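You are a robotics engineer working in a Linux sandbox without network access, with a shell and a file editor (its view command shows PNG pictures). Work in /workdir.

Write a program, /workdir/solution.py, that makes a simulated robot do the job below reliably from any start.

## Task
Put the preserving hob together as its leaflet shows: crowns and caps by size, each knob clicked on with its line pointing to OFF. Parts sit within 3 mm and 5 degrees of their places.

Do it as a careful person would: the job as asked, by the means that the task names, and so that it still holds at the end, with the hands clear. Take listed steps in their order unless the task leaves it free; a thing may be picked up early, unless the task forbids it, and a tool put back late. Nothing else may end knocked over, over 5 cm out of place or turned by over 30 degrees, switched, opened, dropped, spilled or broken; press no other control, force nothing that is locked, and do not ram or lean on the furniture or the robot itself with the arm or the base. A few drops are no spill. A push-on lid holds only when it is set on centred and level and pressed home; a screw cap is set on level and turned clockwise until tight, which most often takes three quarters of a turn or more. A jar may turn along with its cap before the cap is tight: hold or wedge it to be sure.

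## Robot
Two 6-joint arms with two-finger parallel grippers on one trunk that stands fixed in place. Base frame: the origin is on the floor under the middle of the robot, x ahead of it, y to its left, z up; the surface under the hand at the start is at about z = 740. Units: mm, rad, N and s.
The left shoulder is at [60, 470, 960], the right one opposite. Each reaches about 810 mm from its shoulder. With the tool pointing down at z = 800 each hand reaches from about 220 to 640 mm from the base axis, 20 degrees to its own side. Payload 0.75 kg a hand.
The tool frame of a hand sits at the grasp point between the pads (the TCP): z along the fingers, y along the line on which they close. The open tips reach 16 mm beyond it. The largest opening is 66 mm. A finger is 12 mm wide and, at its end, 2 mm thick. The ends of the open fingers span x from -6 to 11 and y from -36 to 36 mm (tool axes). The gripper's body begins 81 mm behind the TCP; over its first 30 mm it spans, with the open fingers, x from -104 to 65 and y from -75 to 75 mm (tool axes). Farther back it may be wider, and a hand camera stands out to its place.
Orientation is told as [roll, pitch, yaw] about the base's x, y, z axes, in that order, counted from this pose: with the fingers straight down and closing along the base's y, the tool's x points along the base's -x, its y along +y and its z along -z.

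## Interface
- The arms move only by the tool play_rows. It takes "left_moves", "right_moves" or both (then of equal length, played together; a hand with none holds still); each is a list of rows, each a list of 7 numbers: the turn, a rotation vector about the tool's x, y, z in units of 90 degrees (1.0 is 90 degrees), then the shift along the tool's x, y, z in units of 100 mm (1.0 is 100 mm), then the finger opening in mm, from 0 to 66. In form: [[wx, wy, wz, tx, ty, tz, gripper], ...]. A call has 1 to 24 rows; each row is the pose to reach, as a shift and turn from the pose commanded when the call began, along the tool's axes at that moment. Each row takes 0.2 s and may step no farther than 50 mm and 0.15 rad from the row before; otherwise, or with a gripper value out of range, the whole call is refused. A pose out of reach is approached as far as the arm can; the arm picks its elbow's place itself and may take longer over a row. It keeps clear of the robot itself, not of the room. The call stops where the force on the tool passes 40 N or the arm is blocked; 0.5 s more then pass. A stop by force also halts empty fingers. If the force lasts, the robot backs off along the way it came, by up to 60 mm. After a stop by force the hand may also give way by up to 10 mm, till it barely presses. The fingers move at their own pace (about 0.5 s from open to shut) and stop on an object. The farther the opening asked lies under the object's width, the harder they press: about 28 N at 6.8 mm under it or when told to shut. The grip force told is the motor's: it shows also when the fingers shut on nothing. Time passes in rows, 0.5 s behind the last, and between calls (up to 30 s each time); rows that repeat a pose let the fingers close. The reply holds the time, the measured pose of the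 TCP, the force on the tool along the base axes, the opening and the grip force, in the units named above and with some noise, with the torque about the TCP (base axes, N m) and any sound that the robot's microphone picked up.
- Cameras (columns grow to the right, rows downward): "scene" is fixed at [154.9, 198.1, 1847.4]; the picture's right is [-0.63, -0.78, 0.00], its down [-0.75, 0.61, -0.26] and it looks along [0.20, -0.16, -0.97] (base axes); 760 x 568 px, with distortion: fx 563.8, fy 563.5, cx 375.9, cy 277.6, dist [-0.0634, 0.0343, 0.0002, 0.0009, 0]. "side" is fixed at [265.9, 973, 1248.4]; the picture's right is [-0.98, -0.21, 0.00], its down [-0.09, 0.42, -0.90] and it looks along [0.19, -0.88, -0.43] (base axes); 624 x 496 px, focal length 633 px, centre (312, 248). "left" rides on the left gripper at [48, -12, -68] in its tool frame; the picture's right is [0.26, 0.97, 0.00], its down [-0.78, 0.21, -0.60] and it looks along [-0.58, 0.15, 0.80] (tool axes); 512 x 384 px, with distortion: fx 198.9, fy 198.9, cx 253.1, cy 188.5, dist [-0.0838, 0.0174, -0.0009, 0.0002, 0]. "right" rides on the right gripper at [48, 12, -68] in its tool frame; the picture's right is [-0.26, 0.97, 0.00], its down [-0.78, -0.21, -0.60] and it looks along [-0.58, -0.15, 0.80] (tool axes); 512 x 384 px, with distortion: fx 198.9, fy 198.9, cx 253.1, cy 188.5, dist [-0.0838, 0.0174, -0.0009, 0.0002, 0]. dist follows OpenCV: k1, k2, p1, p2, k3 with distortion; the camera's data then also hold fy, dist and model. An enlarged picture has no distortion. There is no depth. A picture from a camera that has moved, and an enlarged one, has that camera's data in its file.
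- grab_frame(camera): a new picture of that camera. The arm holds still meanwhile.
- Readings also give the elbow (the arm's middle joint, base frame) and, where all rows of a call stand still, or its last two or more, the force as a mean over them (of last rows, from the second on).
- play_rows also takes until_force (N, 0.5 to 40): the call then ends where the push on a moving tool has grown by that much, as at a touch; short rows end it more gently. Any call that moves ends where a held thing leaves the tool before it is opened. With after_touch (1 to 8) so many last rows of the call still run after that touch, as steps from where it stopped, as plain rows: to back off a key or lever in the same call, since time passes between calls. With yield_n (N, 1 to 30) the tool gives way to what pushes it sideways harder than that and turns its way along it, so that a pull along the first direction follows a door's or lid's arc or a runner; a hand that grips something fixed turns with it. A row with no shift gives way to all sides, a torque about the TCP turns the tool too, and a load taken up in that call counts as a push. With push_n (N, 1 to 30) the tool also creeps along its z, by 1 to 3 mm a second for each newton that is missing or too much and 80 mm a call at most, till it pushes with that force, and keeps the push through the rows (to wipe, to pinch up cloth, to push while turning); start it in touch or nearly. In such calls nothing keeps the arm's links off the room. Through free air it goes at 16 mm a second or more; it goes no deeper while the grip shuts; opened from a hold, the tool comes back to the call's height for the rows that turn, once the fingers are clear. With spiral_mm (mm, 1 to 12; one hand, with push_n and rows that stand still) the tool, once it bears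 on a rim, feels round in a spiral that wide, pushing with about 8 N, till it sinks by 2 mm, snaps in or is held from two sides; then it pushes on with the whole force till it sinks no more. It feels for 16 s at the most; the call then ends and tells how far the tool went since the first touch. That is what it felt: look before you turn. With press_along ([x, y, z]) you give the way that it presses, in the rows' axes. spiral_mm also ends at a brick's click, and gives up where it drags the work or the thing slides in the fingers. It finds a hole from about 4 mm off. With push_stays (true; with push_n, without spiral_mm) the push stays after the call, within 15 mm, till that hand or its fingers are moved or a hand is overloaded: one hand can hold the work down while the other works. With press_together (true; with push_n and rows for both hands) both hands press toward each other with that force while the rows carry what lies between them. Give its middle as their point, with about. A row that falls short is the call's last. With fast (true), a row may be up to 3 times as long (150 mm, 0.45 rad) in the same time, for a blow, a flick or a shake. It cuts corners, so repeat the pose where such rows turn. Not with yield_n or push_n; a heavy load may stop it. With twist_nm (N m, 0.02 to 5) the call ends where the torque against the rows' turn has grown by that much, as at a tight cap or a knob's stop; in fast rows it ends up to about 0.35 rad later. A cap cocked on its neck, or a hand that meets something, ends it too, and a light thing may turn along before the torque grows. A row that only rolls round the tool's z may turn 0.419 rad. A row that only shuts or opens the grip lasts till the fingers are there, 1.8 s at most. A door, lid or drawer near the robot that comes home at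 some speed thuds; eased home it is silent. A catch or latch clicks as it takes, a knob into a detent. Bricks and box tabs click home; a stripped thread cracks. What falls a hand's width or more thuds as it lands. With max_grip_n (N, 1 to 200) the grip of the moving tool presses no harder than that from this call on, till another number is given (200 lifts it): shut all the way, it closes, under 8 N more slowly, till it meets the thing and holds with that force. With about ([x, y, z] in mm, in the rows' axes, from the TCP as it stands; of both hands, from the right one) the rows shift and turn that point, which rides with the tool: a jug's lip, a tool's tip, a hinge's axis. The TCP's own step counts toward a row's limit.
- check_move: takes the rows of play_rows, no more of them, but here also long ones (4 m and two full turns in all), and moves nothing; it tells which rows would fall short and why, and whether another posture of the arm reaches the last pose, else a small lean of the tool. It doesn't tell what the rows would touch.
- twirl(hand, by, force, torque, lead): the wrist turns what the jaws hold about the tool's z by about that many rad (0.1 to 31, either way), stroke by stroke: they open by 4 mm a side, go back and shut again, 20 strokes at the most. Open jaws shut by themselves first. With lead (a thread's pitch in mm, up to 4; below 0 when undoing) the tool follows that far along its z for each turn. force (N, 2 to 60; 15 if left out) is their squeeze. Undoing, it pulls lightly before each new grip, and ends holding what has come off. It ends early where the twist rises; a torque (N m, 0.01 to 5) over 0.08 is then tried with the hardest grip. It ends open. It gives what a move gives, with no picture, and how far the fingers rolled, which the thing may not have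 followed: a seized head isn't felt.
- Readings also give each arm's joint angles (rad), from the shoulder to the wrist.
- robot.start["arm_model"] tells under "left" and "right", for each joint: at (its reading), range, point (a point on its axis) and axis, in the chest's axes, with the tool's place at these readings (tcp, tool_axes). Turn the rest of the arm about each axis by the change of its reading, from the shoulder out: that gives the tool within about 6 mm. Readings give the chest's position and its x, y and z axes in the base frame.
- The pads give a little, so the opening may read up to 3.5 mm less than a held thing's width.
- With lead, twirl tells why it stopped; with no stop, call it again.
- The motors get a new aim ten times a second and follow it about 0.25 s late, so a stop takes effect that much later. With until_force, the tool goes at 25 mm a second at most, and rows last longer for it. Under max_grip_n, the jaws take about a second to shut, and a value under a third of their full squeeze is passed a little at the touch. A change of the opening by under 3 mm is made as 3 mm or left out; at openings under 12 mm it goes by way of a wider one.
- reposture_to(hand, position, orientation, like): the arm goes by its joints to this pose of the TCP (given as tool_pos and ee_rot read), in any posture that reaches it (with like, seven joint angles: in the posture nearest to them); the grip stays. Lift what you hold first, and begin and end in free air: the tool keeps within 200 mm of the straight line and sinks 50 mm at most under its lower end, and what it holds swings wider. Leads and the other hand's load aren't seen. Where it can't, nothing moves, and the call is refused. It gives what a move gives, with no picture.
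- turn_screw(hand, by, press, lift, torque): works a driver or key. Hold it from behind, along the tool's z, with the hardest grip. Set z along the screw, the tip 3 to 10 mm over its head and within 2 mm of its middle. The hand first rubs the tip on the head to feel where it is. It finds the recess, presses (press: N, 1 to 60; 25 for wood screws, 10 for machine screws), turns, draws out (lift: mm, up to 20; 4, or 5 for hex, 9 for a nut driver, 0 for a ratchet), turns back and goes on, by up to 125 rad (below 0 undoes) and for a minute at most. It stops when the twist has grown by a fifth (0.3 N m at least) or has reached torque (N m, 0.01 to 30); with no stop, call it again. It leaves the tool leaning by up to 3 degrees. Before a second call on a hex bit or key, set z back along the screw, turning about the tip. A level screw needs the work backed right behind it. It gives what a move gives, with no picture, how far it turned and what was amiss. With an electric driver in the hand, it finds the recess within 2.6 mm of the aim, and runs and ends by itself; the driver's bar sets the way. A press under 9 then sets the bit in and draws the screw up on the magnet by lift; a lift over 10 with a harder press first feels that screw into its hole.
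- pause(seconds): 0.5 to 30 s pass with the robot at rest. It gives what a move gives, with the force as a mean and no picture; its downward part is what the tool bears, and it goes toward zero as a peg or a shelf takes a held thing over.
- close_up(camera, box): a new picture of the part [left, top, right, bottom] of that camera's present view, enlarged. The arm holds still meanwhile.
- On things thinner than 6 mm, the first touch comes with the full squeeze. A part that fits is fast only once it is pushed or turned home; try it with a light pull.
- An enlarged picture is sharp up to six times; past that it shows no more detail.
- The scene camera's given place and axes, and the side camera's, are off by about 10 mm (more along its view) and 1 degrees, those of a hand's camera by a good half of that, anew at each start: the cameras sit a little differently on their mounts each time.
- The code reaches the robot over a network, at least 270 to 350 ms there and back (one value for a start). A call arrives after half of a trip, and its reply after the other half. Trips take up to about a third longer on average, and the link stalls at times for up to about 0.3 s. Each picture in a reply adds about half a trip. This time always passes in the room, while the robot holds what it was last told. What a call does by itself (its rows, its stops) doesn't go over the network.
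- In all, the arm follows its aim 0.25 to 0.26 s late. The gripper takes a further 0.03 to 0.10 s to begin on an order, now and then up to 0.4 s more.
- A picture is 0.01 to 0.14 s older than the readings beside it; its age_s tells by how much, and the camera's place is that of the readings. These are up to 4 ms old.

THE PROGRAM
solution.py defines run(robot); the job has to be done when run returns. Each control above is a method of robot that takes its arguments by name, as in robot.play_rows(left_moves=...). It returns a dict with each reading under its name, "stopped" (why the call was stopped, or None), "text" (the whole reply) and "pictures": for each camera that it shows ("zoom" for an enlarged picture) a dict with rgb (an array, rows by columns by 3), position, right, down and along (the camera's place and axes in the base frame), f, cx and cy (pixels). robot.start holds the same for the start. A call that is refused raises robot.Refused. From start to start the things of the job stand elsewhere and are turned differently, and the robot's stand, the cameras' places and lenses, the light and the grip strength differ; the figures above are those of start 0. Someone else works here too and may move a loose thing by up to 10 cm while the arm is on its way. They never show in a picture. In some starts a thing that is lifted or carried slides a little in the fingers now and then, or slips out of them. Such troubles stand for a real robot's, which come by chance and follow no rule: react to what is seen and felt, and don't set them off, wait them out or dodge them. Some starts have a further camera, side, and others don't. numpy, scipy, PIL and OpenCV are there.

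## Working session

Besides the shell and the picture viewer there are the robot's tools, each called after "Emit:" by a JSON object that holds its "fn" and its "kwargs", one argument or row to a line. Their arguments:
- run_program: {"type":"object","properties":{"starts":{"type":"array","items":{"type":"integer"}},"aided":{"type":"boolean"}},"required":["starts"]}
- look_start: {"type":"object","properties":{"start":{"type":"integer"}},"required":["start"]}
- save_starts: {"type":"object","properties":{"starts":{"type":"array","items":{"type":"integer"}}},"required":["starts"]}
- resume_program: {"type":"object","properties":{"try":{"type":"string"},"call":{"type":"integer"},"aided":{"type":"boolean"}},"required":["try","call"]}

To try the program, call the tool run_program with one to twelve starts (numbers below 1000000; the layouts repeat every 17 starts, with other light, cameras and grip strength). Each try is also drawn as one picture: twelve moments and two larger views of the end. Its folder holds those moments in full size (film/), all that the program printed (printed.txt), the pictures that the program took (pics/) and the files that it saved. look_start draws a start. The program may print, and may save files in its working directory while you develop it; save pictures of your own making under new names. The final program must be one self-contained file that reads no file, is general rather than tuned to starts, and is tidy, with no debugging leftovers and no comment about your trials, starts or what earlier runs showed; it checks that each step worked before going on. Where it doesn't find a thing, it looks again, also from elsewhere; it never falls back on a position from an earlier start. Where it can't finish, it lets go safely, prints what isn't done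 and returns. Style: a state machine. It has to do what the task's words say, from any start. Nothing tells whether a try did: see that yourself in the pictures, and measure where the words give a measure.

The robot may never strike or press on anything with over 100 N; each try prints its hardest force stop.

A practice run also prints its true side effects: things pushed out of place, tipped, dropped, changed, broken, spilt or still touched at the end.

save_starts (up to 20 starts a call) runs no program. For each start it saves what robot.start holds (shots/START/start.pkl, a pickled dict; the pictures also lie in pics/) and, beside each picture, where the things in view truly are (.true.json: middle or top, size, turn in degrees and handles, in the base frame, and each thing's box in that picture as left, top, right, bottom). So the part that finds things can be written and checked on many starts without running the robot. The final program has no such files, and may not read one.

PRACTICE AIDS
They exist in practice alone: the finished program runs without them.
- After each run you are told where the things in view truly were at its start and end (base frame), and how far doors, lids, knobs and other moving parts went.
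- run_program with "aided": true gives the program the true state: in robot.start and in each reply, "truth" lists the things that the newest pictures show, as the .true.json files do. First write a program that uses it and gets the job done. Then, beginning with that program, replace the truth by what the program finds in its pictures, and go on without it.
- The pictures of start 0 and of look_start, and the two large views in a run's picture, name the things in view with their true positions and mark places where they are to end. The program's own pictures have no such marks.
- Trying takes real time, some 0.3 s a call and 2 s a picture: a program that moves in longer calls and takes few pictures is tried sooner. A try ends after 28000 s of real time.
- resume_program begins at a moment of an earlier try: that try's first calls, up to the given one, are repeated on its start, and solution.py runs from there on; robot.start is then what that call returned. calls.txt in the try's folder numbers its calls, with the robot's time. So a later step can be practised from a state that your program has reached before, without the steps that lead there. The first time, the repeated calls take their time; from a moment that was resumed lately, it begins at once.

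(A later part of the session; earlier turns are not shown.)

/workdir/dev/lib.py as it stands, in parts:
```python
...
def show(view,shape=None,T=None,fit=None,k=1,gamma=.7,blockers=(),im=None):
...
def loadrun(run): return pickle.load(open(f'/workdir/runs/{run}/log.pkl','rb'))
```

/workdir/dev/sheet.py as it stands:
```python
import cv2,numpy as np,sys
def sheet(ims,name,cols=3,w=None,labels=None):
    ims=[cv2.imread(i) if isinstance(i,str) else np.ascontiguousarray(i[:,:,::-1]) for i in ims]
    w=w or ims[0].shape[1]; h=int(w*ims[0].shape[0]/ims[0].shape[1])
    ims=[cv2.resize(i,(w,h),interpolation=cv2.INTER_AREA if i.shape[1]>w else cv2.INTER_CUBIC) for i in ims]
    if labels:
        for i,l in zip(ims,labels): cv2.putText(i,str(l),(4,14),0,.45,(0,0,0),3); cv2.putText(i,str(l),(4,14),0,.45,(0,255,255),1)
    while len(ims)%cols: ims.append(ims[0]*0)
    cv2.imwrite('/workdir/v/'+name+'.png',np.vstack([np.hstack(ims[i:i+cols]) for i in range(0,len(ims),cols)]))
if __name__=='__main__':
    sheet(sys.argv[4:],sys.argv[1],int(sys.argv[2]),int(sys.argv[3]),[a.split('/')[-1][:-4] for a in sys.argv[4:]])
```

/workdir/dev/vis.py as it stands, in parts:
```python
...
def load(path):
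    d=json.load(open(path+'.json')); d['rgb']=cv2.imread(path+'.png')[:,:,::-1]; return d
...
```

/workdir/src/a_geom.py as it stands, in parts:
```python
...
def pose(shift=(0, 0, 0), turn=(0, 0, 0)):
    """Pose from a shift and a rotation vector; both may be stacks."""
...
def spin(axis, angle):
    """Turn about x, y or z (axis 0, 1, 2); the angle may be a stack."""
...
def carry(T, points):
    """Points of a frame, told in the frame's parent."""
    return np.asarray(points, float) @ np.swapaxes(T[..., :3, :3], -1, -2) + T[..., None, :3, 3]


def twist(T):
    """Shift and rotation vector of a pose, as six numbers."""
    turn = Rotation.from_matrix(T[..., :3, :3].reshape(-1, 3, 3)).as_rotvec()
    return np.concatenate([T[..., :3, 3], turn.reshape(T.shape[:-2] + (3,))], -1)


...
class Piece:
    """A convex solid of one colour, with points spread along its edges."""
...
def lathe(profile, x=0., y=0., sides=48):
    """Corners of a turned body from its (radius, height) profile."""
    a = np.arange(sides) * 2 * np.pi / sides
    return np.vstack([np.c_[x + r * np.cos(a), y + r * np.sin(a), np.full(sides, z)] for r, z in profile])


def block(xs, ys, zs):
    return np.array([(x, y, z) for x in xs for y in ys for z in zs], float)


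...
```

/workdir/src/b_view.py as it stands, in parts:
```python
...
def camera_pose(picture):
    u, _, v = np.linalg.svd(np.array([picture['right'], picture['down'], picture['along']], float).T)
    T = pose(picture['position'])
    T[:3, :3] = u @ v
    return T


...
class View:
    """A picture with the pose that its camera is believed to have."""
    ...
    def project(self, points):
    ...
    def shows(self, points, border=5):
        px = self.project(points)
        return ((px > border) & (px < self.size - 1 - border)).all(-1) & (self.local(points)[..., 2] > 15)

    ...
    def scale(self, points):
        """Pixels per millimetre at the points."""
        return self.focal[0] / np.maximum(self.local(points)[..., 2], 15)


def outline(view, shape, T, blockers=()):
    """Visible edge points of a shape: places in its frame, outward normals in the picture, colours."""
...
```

View /workdir/v/b.png

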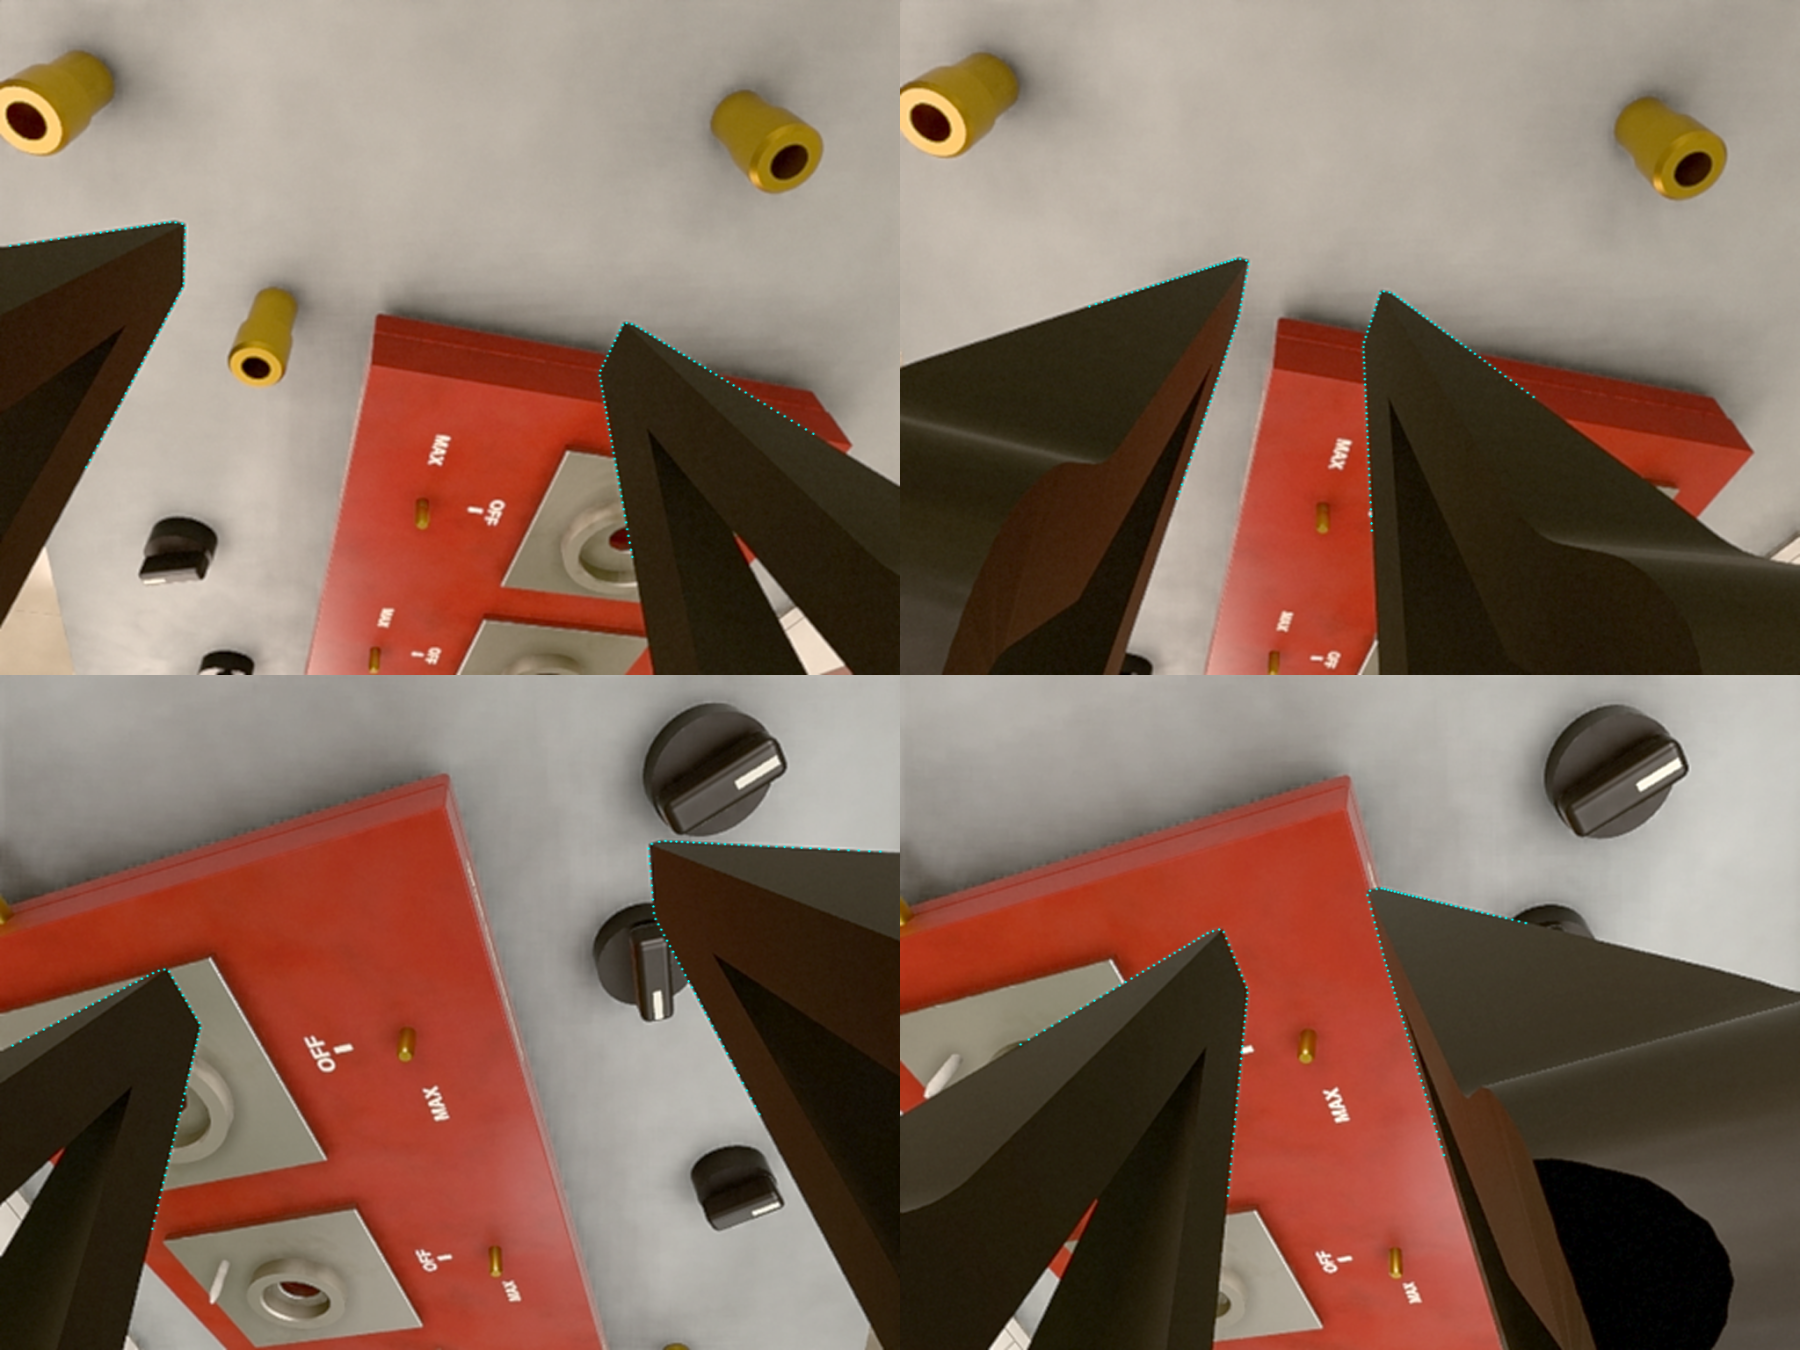

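```bash
cd /workdir/src; cat > c_things.py <<'E'


# ---------------------------------------------------------------- the hob, its parts and the hand

TABLE = 740.
DECK, PLATE = 42., 47.                                   # heights of the hob's top and plates over the table
BURNERS = {'large': (125., 29.), 'small': (0., 21.), 'medium': (-125., 25.)}    # y on the hob, crown radius
BURNER_X, STEM_X = 30., -65.


def prism(x=0., y=0., half=(0., 0.), radius=0., top=0.):
    """An obstacle: a rounded upright block, solid down to the table."""
    return x, y, *half, radius, top


class Kind:
    """What is known about one sort of part. Its frame is at the middle of its foot."""

    def __init__(self, name, shape, prisms, radius, height, symmetry, width, grip_at, seats):
        self.name, self.shape, self.prisms = name, shape, np.array(prisms)
        self.radius, self.height = radius, height
        self.symmetry = symmetry            # how many turns about z look alike; 0 for a round part
        self.width = width                  # between the fingers
        self.grip_at = grip_at              # where the fingertips go
        self.seats = seats                  # its places, in the hob's frame


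def tube_kind():
    shape = [Piece(lathe([(7.5, 0), (9, 1.5), (9, 24)]), 'brass', 1.),
             Piece(lathe([(10.5, 24), (10.5, 41), (8.5, 43)]), 'brass', 1.),
             Piece(lathe([(5.25, 43), (5.25, 43.01)], sides=24), 'black', decal=True)]
    return Kind('mixer tube', shape, [prism(radius=10.5, top=43)], 10.5, 43, 0, 21, (0, 0, 31),
                [(BURNER_X, y, PLATE - 24) for y, _ in BURNERS.values()])


def crown_kind(size):
    y, r = BURNERS[size]
    shape = [Piece(lathe([(r - 6.5, 0), (r - 5.5, 1), (r - 5.5, 7)]), None),
             Piece(lathe([(r, 7), (r, 25)]), 'grey', creases=True),
             Piece(lathe([(12.5, 25), (12.5, 25.01)]), 'grey', decal=True)]
    return Kind(size + ' crown', shape, [prism(radius=r, top=25)], r, 25, 0, 2 * r, (0, 0, 15),
                [(BURNER_X, y, PLATE + 1)])


def cap_kind(size):
    y, r = BURNERS[size]
    r += 1
    shape = [Piece(lathe([(9.5, 0), (10.5, 1), (10.5, 6)]), 'black'),
             Piece(lathe([(r, 6), (r, 13), (.7 * r, 14.4), (.35 * r, 15.2), (1, 15.5)]), 'black')]
    return Kind(size + ' cap', shape, [prism(radius=r, top=15.5)], r, 15.5, 0, 2 * r, (0, 0, 7),
                [(BURNER_X, y, PLATE + 20)])


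def support_kind():
    side = [block((47.8, 55), (-55, 55), (0, 8)), block((48, 55), (-3.5, 3.5), (8, 52)),
            block((18, 55), (-3.5, 3.5), (44, 52))]
    shape = [Piece(carry(spin(2, k * np.pi / 2), corners), 'black', 3.) for k in range(4) for corners in side]
    prisms = [p for s in (1, -1) for p in (
        prism(s * 36.5, 0, (18.5, 3.5), top=52), prism(0, s * 36.5, (3.5, 18.5), top=52),
        prism(s * 51.5, 0, (3.5, 55), top=8), prism(0, s * 51.5, (55, 3.5), top=8))]
    return Kind('pan support', shape, prisms, 78, 52, 4, 7, (-26, 0, 45),
                [(BURNER_X, y, DECK) for y, _ in BURNERS.values()])


def knob_kind():
    ridge = np.vstack([block((-17, 17), (-4, 4), (13, 25)), block((-15, 15), (-6, 6), (13, 25)),
                       block((-15, 15), (-4, 4), (27,))])
    shape = [Piece(lathe([(18, 0), (18, 13.5)]), 'black'), Piece(ridge, 'black'),
             Piece(block((3.5, 15.5), (-1.25, 1.25), (27, 27.01)), 'white', .7, decal=True)]
    return Kind('knob', shape, [prism(radius=18, top=13.5), prism(half=(17, 6), top=27)], 18, 27, 1, 12, (0, 0, 19),
                [(STEM_X, y, DECK + 1) for y, _ in BURNERS.values()])


TUBE, SUPPORT, KNOB = tube_kind(), support_kind(), knob_kind()
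CROWNS, CAPS = [crown_kind(size) for size in BURNERS], [cap_kind(size) for size in BURNERS]
STEPS = [[TUBE], CROWNS, CAPS, [SUPPORT], [KNOB]]        # in the leaflet's order
KINDS = [kind for step in STEPS for kind in step]


def hob_model():
    shape = [Piece(block((-100, 100), (-195, 195), (8, DECK)), 'red', 6.)]
    prisms = [prism(half=(100, 195), top=DECK), prism(0, -205, (100, 10), top=30)]
    for y, r in BURNERS.values():
        shape += [
            Piece(block((BURNER_X - 47, BURNER_X + 47), (y - 47, y + 47), (PLATE - .01, PLATE)), 'steel', 4., True),
            Piece(block((-45, -39), (y - 1.2, y + 1.2), (DECK, DECK + .01)), 'white', 1.5, True),
            Piece(lathe([(3, DECK), (3, DECK + 11), (2, DECK + 12)], STEM_X, y, 16), 'brass', 1.5),
            Piece(lathe([(r + 2, PLATE), (r + 2, PLATE + 8)], BURNER_X, y, 16), None, 50.),
            Piece(lathe([(2.5, PLATE), (2.5, PLATE + 20)], BURNER_X + 27, y - 26, 6), None, 50.)]
        prisms += [prism(BURNER_X, y, (47, 47), top=PLATE), prism(BURNER_X, y, radius=r + 2, top=PLATE + 8),
                   prism(BURNER_X + 27, y - 26, radius=2.5, top=PLATE + 20), prism(STEM_X, y, radius=3, top=DECK + 12)]
    return shape, np.array(prisms)


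HOB, HOB_PRISMS = hob_model()

# The hand's frame has the tool's axes and lies midway between the fingertips.
TIPS = pose((2.5, 0, 16))
MOUNTS = {'left': inv(TIPS) @ pose((47.7, -12.8, -67.8), (-.5435, -.419, 1.2638)),
          'right': inv(TIPS) @ pose((47.7, 12.8, -67.8), (-.448, -.582, 1.7592))}


def finger_corners(back):
    """Cross-section of the +y finger at a distance behind its tip, with the hand shut."""
    half = 4.95 + .355 * back
    return block((-half, half), (.102 * back, 1.8 + .298 * back), (-back,))


FINGER_ENDS = [Piece(np.vstack([finger_corners(0), finger_corners(30)]) * (1, s, 1), 'black', 1.) for s in (1, -1)]
FINGER_ROOTS = [Piece(np.vstack([finger_corners(30), finger_corners(75) * (1, 1.3, 1)]) * (1, s, 1), None, 50.)
                for s in (1, -1)]


def fingers_at(T, opening):
    """The fingers as things that block the view."""
    return [([end, root], T @ pose((0, s * opening / 2, 0)))
            for end, root, s in zip(FINGER_ENDS, FINGER_ROOTS, (1, -1))]


def finger_shape(opening):
    """The ends of both fingers, with only the edges that show against the background."""
    shape = [Piece(end.corners + (0, s * opening / 2, 0), 'black', 1.) for end, s in zip(FINGER_ENDS, (1, -1))]
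    for piece in shape:
        piece.edges = piece.edges[piece.edges[:, 0, 2] > -29.5]
    return shape
E
cat > d_arm.py <<'E'


# ---------------------------------------------------------------- arm kinematics and calibration

SHOULDERS = {'left': np.array([60., 470., 960.]), 'right': np.array([60., -470., 960.])}
UPPER_ARM, FOREARM, WRIST = 305.9, 299.5, 199.7
DOWN = np.diag([-1., 1., -1., 1.])                       # the tool with zero roll, pitch and yaw
FLANGE = pose((WRIST, 0, 0)) @ spin(1, np.pi / 2)


def forward(q):
    """Tool pose from the shoulder for the joint angles (waist, shoulder, elbow, roll, pitch, roll)."""
    q = np.moveaxis(q, -1, 0)
    return (spin(2, q[0]) @ spin(1, q[1]) @ pose((UPPER_ARM, 0, 0)) @ spin(1, q[2]) @ pose((FOREARM, 0, 0))
            @ spin(0, q[3]) @ spin(1, q[4]) @ spin(0, q[5]) @ FLANGE)


def backward(T):
    """Elbow-up joint angles for a tool pose from the shoulder; out of reach the elbow angle is zero."""
    wrist = T @ inv(FLANGE)
    x, y, z = np.moveaxis(wrist[..., :3, 3], -1, 0)
    waist = np.arctan2(y, x)
    elbow = np.arccos(np.clip((x * x + y * y + z * z - UPPER_ARM ** 2 - FOREARM ** 2) / (2 * UPPER_ARM * FOREARM), -1, 1))
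    shoulder = -np.arctan2(z, np.hypot(x, y)) - np.arctan2(FOREARM * np.sin(elbow), UPPER_ARM + FOREARM * np.cos(elbow))
    m = spin(1, -shoulder - elbow) @ spin(2, -waist) @ wrist
    return np.stack([waist, shoulder, elbow, np.arctan2(m[..., 1, 0], -m[..., 2, 0]),
                     np.arccos(np.clip(m[..., 0, 0], -1, 1)), np.arctan2(m[..., 0, 1], m[..., 0, 2])], -1)


class Calibration:
    """How the hand's true pose follows from the joint angles that the motors tell.

    The unknowns are the shoulder's pose, a slack at the hand, and for each joint an offset and a
    gain, with a sag under gravity at the shoulder and elbow."""

    SPREAD = np.r_[[15] * 2, 5, [.01] * 2, .025, [1.5] * 3, [.01] * 3, [.03] * 3, [.04] * 3, [.015] * 6, [.03] * 2]
    TYPICAL = np.array([0, -.8, 1.1, 0, 1.2, 0])

    def __init__(self, side):
        self.shoulder = pose(SHOULDERS[side])
        self.values = np.zeros(len(self.SPREAD))
        self.sightings = []

    def joint_error(self, q, v):
        error = v[12:18] + v[18:24] * (q - self.TYPICAL)
        error[..., 1] += v[24] * (np.cos(q[..., 1]) - np.cos(self.TYPICAL[1]))
        error[..., 2] += v[25] * (np.cos(q[..., 1] + q[..., 2]) - 1)
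        return error

    def ends(self, v):
        return self.shoulder @ pose(v[:3], v[3:6]), TIPS @ pose(v[6:9], v[9:12])

    def hand(self, q, v=None):
        v = self.values if v is None else v
        base, tips = self.ends(v)
        return base @ forward(q + self.joint_error(q, v)) @ tips

    def joints(self, hand):
        base, tips = self.ends(self.values)
        q = true = backward(inv(base) @ hand @ inv(tips))
        for _ in range(3):
            q = true - self.joint_error(q, self.values)
        q[..., 2] *= true[..., 2] > 0
        return q

    def learn(self, q, hand, info):
        """Take in that the hand was seen at a pose, with that information in its own frame."""
        slop = np.diag(np.r_[[.5] * 3, [.003] * 3] ** 2)
        cover = np.linalg.inv(info + np.diag(np.r_[[1e-4] * 3, [1.] * 3])) + slop
        self.sightings.append((q, inv(hand), np.linalg.cholesky(np.linalg.inv(cover)).T))
        qs, backs, roots = map(np.array, zip(*self.sightings))
        misses = lambda v: (roots @ twist(backs @ self.hand(qs, v))[..., None])[..., 0]
        for _ in range(3):
            miss = misses(self.values)
            weight = np.repeat(1 / np.sqrt(1 + (miss ** 2).sum(1) / 30), 6)
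            slope = np.array([(misses(self.values + step) - miss).ravel() * 1e3 * weight
                              for step in np.diag(self.SPREAD) * 1e-3])
            self.values -= self.SPREAD * np.linalg.solve(
                slope @ slope.T + np.eye(len(slope)), slope @ (miss.ravel() * weight) + self.values / self.SPREAD)


def fit_mount(picture, side, opening):
    """The hand camera's pose on the hand, from the fingers in its picture, and how well they fit."""
    view, shape = View(picture, MOUNTS[side]), finger_shape(opening)
    spread = np.r_[[7] * 3, [.01] * 3]
    fits = [Fit([view], shape, np.eye(4), spread, (12, 8, 4, 2, 1, .6), MOUNTS[side],
                begin=pose(MOUNTS[side][:3, :3] @ (dx, dy, 0)))
            for dx, dy in ((0, 0), (9, 0), (-9, 0), (0, 9), (0, -9))]
    best = max(fits, key=lambda fit: fit.count)
    return inv(best.T) @ MOUNTS[side], best.share
E
cd ../dev; cat > t1.py <<'E'
from lib import *
ims=[]; out={}
for run in ['005_start4','005_start12','005_start6','005_start9']:
    st,log=loadrun(run); c=np.array([t['centre'] for t in st['truth'] if t['name']=='preserving hob'][0])[:2]+[0,10]
    H=pose((*c,TABLE))
    for h in MOUNTS:
        D=[]
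        for n,k,r,_ in log:
            if n=='play_rows': last=r
            if n=='grab_frame' and k['camera']==h: D.append((r['pictures'][h],last))
        t=time.time(); M,sh=max([fit_mount(p,h,66) for p,_ in D[:2]],key=lambda x:x[1]); cal=Calibration(h); print(run,h,sh,twist(M@inv(MOUNTS[h])),time.time()-t)
        E=[];t=time.time()
        for i,(p,r) in enumerate(D):
            q=backward(inv(cal.shoulder)@camera_pose(p)@inv(TIPS@MOUNTS[h])); T=cal.hand(q)
            v=View(p,T@M,fingers_at(T,66))
            f=Fit([v],HOB,H,np.r_[[12]*3,[.06]*3] if i<3 else np.r_[[4]*3,[.02]*3],(30,20,10,5,2.5,1.2) if i<3 else (6,3,1.5,1),T)
            E.append(np.r_[f.x[:3],np.degrees(f.x[3:]),f.count,f.share,f.doubt[:3].max(),np.degrees(f.doubt[3:].max())])
            if f.count>60 and f.share>.5: cal.learn(q,H@inv(f.T)@T,f.info)
            if i in(0,5) : ims.append(show(v,fit=f))
        E=np.array(E); print(E[:8] if run=='005_start4' else E[:2]); print('rms late',np.sqrt((E[8:]**2).mean(0)),time.time()-t); print((cal.values/cal.SPREAD).round(1))
        out[run,h]=(M,cal.values)
pickle.dump(out,open('/tmp/cal.pkl','wb'))
sheet(ims[:12],'a',3,512)
E
python3 t1.py
```

```text
005_start4 left 0.6266666666666667 [-5.58 -8.14 -3.32 -0.   -0.   -0.  ] 0.14252090454101562
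[[  1.43   3.78   6.75  -4.31   2.18   4.3  356.     0.96   0.51   0.28]
 [ -2.01   2.58   2.46  -0.    -0.06   0.01 383.     0.96   0.76   0.21]
 [ -0.42  -1.66  -3.85  -0.34  -0.43  -0.19 375.     0.95   1.65   0.27]
 [  1.51   0.9    0.59   0.22  -0.47   0.15 330.     0.93   0.56   0.2 ]
 [ -0.13   1.6   -0.84   0.68  -0.21  -0.05 423.     0.9    0.73   0.24]
 [ -1.13   0.44  -0.     0.26   0.43  -0.02 331.     0.96   0.54   0.21]
 [  0.4    0.26   0.38   0.13  -0.16   0.1  410.     0.93   0.73   0.26]
 [ -1.09  -1.62   1.17  -0.34   0.05   0.23 390.     0.94   0.84   0.24]]
rms late [  0.75   0.76   0.68   0.24   0.15   0.16 358.14   0.92   0.96   0.27] 1.0077733993530273
[-0.3  0.3  0.6 -1.1  0.8  0.3  0.3  0.1 -1.5 -0.2  0.1 -0.2  0.4  0.3 -0.7 -1.7 -0.2 -0.8 -0.2  0.   0.2 -0.1  0.  -0.1  0.1 -0. ]
005_start4 right 0.6666666666666666 [10.72  5.42  1.14  0.   -0.   -0.  ] 0.13384151458740234
[[ -0.07  -2.09  -1.58  -2.97  -3.56  -2.34 406.     0.86   1.15   0.3 ]
 [ -1.07  -3.76   1.71   0.48   0.47  -0.51 399.     0.9    0.45   0.17]
 [ -0.36  -2.82   0.64  -0.06  -0.03   0.07 482.     0.95   0.36   0.13]
 [  0.18   1.35   0.92   0.08  -0.14  -0.17 481.     0.89   1.27   0.2 ]
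 [ -0.29   0.52  -0.08   0.11  -0.07   0.07 453.     0.89   0.28   0.12]
 [  0.24   0.11   0.05   0.09  -0.12  -0.04 432.     0.9    0.43   0.17]
 [  0.29  -1.1    1.81  -0.22  -0.3   -0.27 431.     0.77   1.76   0.22]
 [ -0.49   0.46   0.46   0.05   0.22   0.04 565.     0.93   0.55   0.14]]
rms late [  0.36   0.46   0.38   0.18   0.12   0.08 395.8    0.9    0.87   0.24] 0.99593186378479
[-0.7  0.1  0.7 -0.3  0.3  0.3  0.5  0.4 -0.7  0.1  1.   0.4  0.4  0.1 -0.2 -1.4 -1.3  1.8 -0.1 -0.2  0.  -0.1 -0.  -0.   0.1  0.1]
005_start12 left 0.6733333333333333 [-4.46 -2.37  2.99  0.   -0.   -0.  ] 0.13115239143371582
[[ -2.22  -1.15   1.    -1.02  -0.44   1.58 373.     0.94   0.43   0.2 ]
 [  0.76   0.01   1.64  -0.21  -0.39  -0.06 370.     0.92   0.78   0.22]]
rms late [  0.33   0.52   0.64   0.16   0.13   0.07 382.48   0.88   0.88   0.24] 1.0172233581542969
[ 0.2  0.2  0.6 -0.1  0.5  0.   0.2 -0.6 -0.   0.3  0.1 -0.1  0.   0.1 -0.1 -0.3  0.3 -0.6 -0.2  0.1  0.1 -0.1 -0.  -0.1 -0.1  0. ]
005_start12 right 0.6533333333333333 [-3.68 -5.25 11.48  0.   -0.01 -0.  ] 0.1457197666168213
[[ -0.54   0.74  -0.89  -1.14  -0.66   3.7  388.     0.9    0.28   0.12]
 [ -0.64  -1.39  -0.69   0.33   0.05   0.15 364.     0.9    0.44   0.16]]
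rms late [  0.25   0.39   0.77   0.13   0.1    0.06 417.81   0.9    0.71   0.2 ] 1.019392728805542
[ 0.2  0.2  0.6 -0.2  0.5  0.2  0.6  0.1 -0.2 -0.2 -0.9 -0.2  0.2  0.  -0.1 -0.8  0.6 -0.9 -0.2 -0.3  0.   0.1 -0.  -0.   0.1 -0. ]
005_start6 left 0.6866666666666666 [ 4.79  4.   -1.39 -0.01 -0.   -0.  ] 0.12676286697387695
[[  2.82  -0.43   7.39   0.16   0.8   -0.87 427.     0.81   1.65   0.24]
 [ -0.63  -1.78  -2.3    0.4    0.85  -0.39 339.     0.91   0.41   0.15]]
rms late [  0.71   0.79   0.51   0.23   0.16   0.21 413.64   0.83   1.09   0.23] 1.029212236404419
[-0.3  0.2  0.9 -0.5  0.4  0.   0.3  0.1 -0.7 -0.2  0.9  0.2  0.   0.2 -0.2 -0.3 -0.7  0.8 -0.2 -0.1 -0.  -0.2 -0.2 -0.1 -0.   0.2]
005_start6 right 0.6533333333333333 [-6.34  2.2   2.97 -0.   -0.   -0.  ] 0.13671183586120605
[[ -5.75  -5.26   1.43   1.52   1.04  -2.45 374.     0.94   0.41   0.15]
 [ -0.75   0.96   1.59   0.03   0.24  -0.64 365.     0.98   0.71   0.24]]
rms late [  0.32   0.45   0.61   0.11   0.12   0.07 384.67   0.91   0.63   0.19] 1.049835443496704
[-0.5  0.1  0.6 -0.2 -0.   0.1  0.6  0.3 -0.1  0.4 -0.2  0.3  0.1  0.3 -0.2 -0.4 -0.8  1.2 -0.2 -0.2  0.1  0.   0.  -0.1  0.3  0. ]
005_start9 left 0.6533333333333333 [-9.17  2.9   9.21 -0.01 -0.    0.  ] 0.14149045944213867
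[[  1.48  -0.67   0.79   1.49  -0.49  -2.64 424.     0.94   0.39   0.17]
 [ -0.32   1.69   0.92  -0.6    0.03  -0.25 405.     0.95   0.62   0.18]]
rms late [  0.48   0.65   0.41   0.21   0.12   0.09 401.52   0.89   0.73   0.2 ] 1.0418510437011719
[-0.  -0.1  0.4  0.1  0.7 -0.2  0.6 -0.2 -0.1  0.1  0.6  0.2 -0.2 -0.1 -0.   0.8 -0.2  0.7 -0.1 -0.1  0.1 -0.   0.  -0.1  0.   0.2]
005_start9 right 0.7133333333333334 [ 2.17  6.94  4.59  0.    0.   -0.  ] 0.13680577278137207
[[  2.43   0.09   4.18   0.04   2.73   0.97 437.     0.86   1.01   0.27]
 [  0.2    3.58  -1.     0.4   -0.18   0.15 408.     0.92   0.48   0.17]]
rms late [  0.4    0.69   0.58   0.17   0.13   0.1  383.94   0.88   0.84   0.24] 1.043388843536377
[ 0.  -0.1  0.9  0.2  0.6 -0.2  0.2  0.2 -0.1 -0.3 -0.4 -0.2 -0.2  0.2 -0.3  1.1  0.2 -1.  -0.2  0.2  0.3  0.1  0.  -0.1 -0.1  0.2]
```

View /workdir/v/a.png

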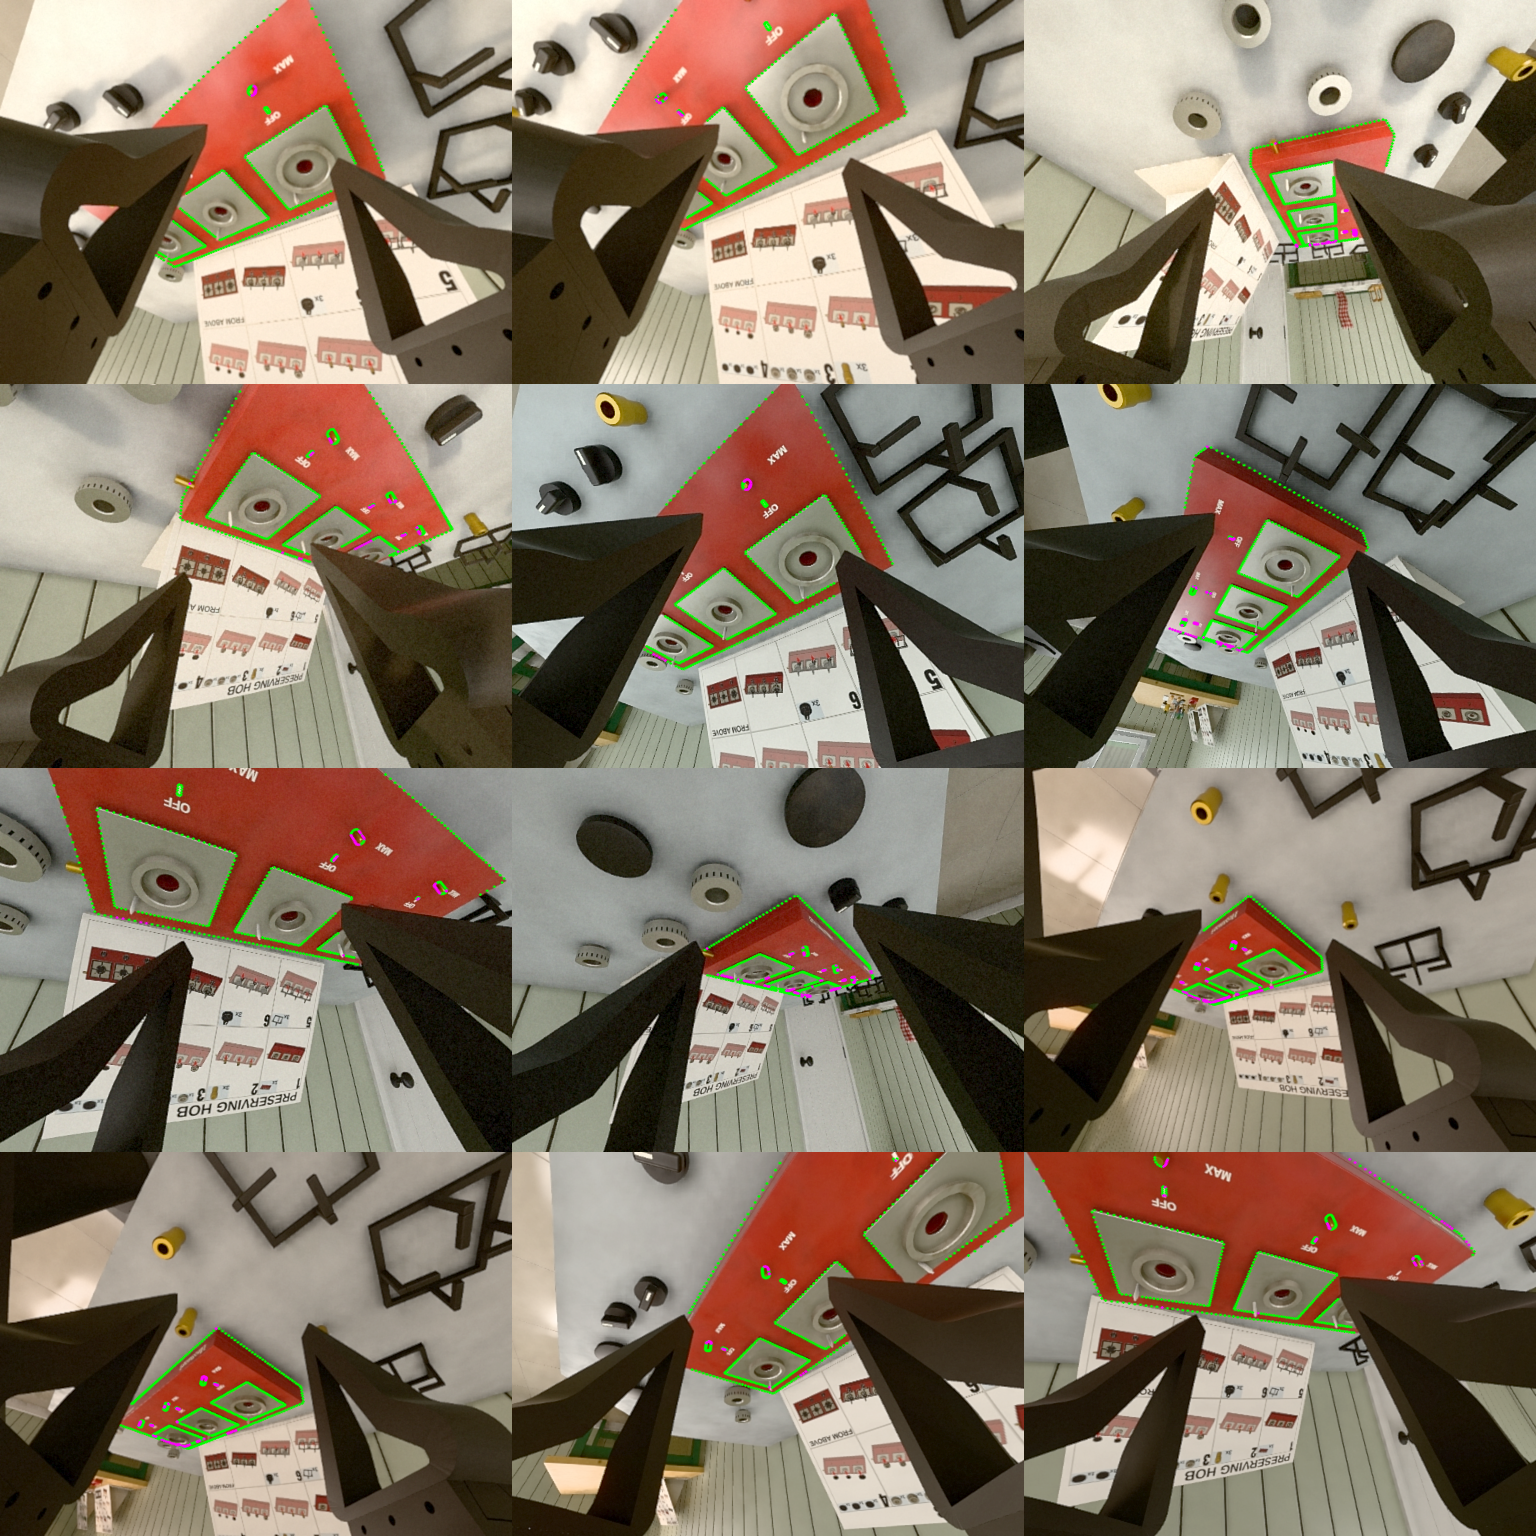

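```bash
cd /workdir/src; python3 - <<'E'
s=open('c_things.py').read()
a=s.index('def finger_corners'); b=s.index('def fingers_at')
s=s[:a]+'''def finger_corners(back):
    """Cross-section of the +y finger at a distance behind its tip, with the hand shut."""
    inner, outer = 4.95 + .368 * back, 4.95 + .193 * back
    return np.vstack([block((-inner, inner), (.102 * back,), (-back,)),
                      block((-outer, outer), (1.8 + .446 * back,), (-back,))])


FINGER_ENDS = [Piece(np.vstack([finger_corners(0), finger_corners(30)]) * (1, s, 1), 'black', 1.) for s in (1, -1)]
FINGER_ROOTS = [Piece(np.vstack([finger_corners(30), finger_corners(72) + (1, 0, 0)]) * (1, s, 1), None, 50.)
                for s in (1, -1)]


'''+s[b:]
open('c_things.py','w').write(s)
s=open('d_arm.py').read()
s=s.replace("[15] * 2, 5, [.01] * 2","[15] * 2, 8, [.01] * 2")
open('d_arm.py','w').write(s)
E
cd ../dev; python3 t1.py | grep -E "start|rms"; cat > t2.py <<'E'
from lib import *
cal=pickle.load(open('/tmp/cal.pkl','rb'))
NAME={'mixer tube':TUBE,'pan support':SUPPORT,'hob knob':KNOB}
for s,a,b in zip(BURNERS,CROWNS,CAPS): NAME[s+' burner crown']=a; NAME[s+' burner cap']=b
def truthparts(T):
    return [(NAME[t['name']],pose((*t['centre'][:2],t['foot_top_z'][0]),(0,0,np.radians(t['yaw']+90)))) for t in T if t['name'] in NAME]
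if __name__=='__main__':
  ims={}; E={}
  for run in ['005_start4','005_start12','005_start6','005_start9']:
    st,log=loadrun(run); P=truthparts(st['truth']); c=np.array([t['centre'] for t in st['truth'] if t['name']=='preserving hob'][0])[:2]+[0,10]; H=pose((*c,TABLE))
    for h in MOUNTS:
        M,vals=cal[run,h]; C=Calibration(h); C.values=vals
        for n,k,r,_ in log:
            if n in('grab_frame','close_up') and k['camera']==h:
                p=list(r['pictures'].values())[0]
                q=backward(inv(C.shoulder)@camera_pose(p)@inv(TIPS@MOUNTS[h])); T=C.hand(q); v=View(p,T@M,fingers_at(T,66)+[(HOB,H)])
                for i,(kind,TP) in enumerate(P):
                    c=TP[None,:3,3]+[0,0,10]
                    if not v.shows(c,30)[0] or v.scale(c)[0]<1.15 or len(outline(v,kind.shape,TP)[0])<50: continue
                    sp=np.r_[3,3,1,.003,.003,.05 if kind.symmetry else 0]
                    f=Fit([v],kind.shape,TP,sp,(4,2,1,.5),blockers=[(k2.shape,T2) for j,(k2,T2) in enumerate(P) if j!=i and np.linalg.norm(T2[:2,3]-TP[:2,3])<160])
                    key=kind.name.split()[-1]
                    E.setdefault(key,[]).append(np.r_[f.T[:3,3]-TP[:3,3],np.degrees(f.x[5]),f.share])
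                    im=show(v,fit=f,k=3); u=((v.project(c)[0]+.5)*3).astype(int); w=int(3*v.scale(c)[0]*(kind.radius*1.3+15)); im=cv2.copyMakeBorder(im,w,w,w,w,0)
                    ims.setdefault(key,[]).append((v.scale(c)[0],im[u[1]:u[1]+2*w,u[0]:u[0]+2*w].copy()))
  for k in E: print(k,len(E[k]),np.mean(E[k],0),np.std(E[k],0))
  sheet([im for k,n in (('tube',5),('crown',10),('cap',5),('knob',5),('support',5)) for _,im in sorted(ims[k],key=lambda x:-x[0])[:n]],'a',5,300)
E
python3 t2.py
```

```text
005_start4 left 0.7567567567567568 [-5.89 -8.1  -4.46 -0.   -0.    0.  ] 0.13667631149291992
rms late [  0.79   0.74   0.73   0.25   0.16   0.16 349.87   0.92   0.98   0.29] 0.978177547454834
005_start4 right 0.9395973154362416 [10.38  5.78  0.15 -0.    0.    0.01] 0.13097524642944336
rms late [  0.35   0.41   0.39   0.16   0.12   0.07 403.02   0.9    0.85   0.23] 1.0056750774383545
005_start12 left 0.8108108108108109 [-4.67 -2.43  3.04  0.   -0.   -0.  ] 0.1424713134765625
rms late [  0.32   0.51   0.67   0.16   0.13   0.06 380.68   0.88   0.89   0.24] 0.9943714141845703
005_start12 right 0.8040540540540541 [-3.91 -5.23 11.45  0.   -0.01  0.  ] 0.12679386138916016
rms late [  0.26   0.38   0.78   0.13   0.1    0.06 419.36   0.9    0.7    0.2 ] 1.0387861728668213
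005_start6 left 0.9664429530201343 [ 4.44  4.16 -2.42 -0.01 -0.    0.  ] 0.13070034980773926
rms late [  0.75   0.72   0.56   0.23   0.16   0.19 413.74   0.83   1.09   0.23] 1.04585862159729
005_start6 right 0.7432432432432432 [-6.5   2.2   3.02 -0.   -0.    0.  ] 0.12263226509094238
rms late [  0.32   0.46   0.61   0.12   0.12   0.07 382.04   0.91   0.63   0.19] 1.065542459487915
005_start9 left 0.7094594594594594 [-9.16  2.87  9.54 -0.    0.    0.  ] 0.14842820167541504
rms late [  0.48   0.65   0.43   0.21   0.12   0.09 399.79   0.89   0.73   0.2 ] 1.0222086906433105
005_start9 right 0.8859060402684564 [ 1.91  6.99  4.6   0.    0.   -0.  ] 0.14008712768554688
rms late [  0.42   0.62   0.52   0.15   0.12   0.09 391.49   0.87   0.82   0.23] 1.0350406169891357
support 11 [ 0.35 -0.06  1.04 -0.2   0.86] [0.62 0.42 0.79 0.26 0.07]
knob 21 [-0.33  0.17 -0.09 -0.12  0.95] [0.49 0.94 0.2  0.7  0.04]
crown 27 [ 0.4  -0.06  0.48  0.    0.8 ] [0.33 0.4  0.3  0.   0.08]
cap 13 [-0.43 -0.06  1.06  0.    0.94] [0.44 0.53 0.5  0.   0.07]
tube 31 [ 0.32 -0.64 -0.43  0.    0.96] [1.05 1.17 0.25 0.   0.06]
```

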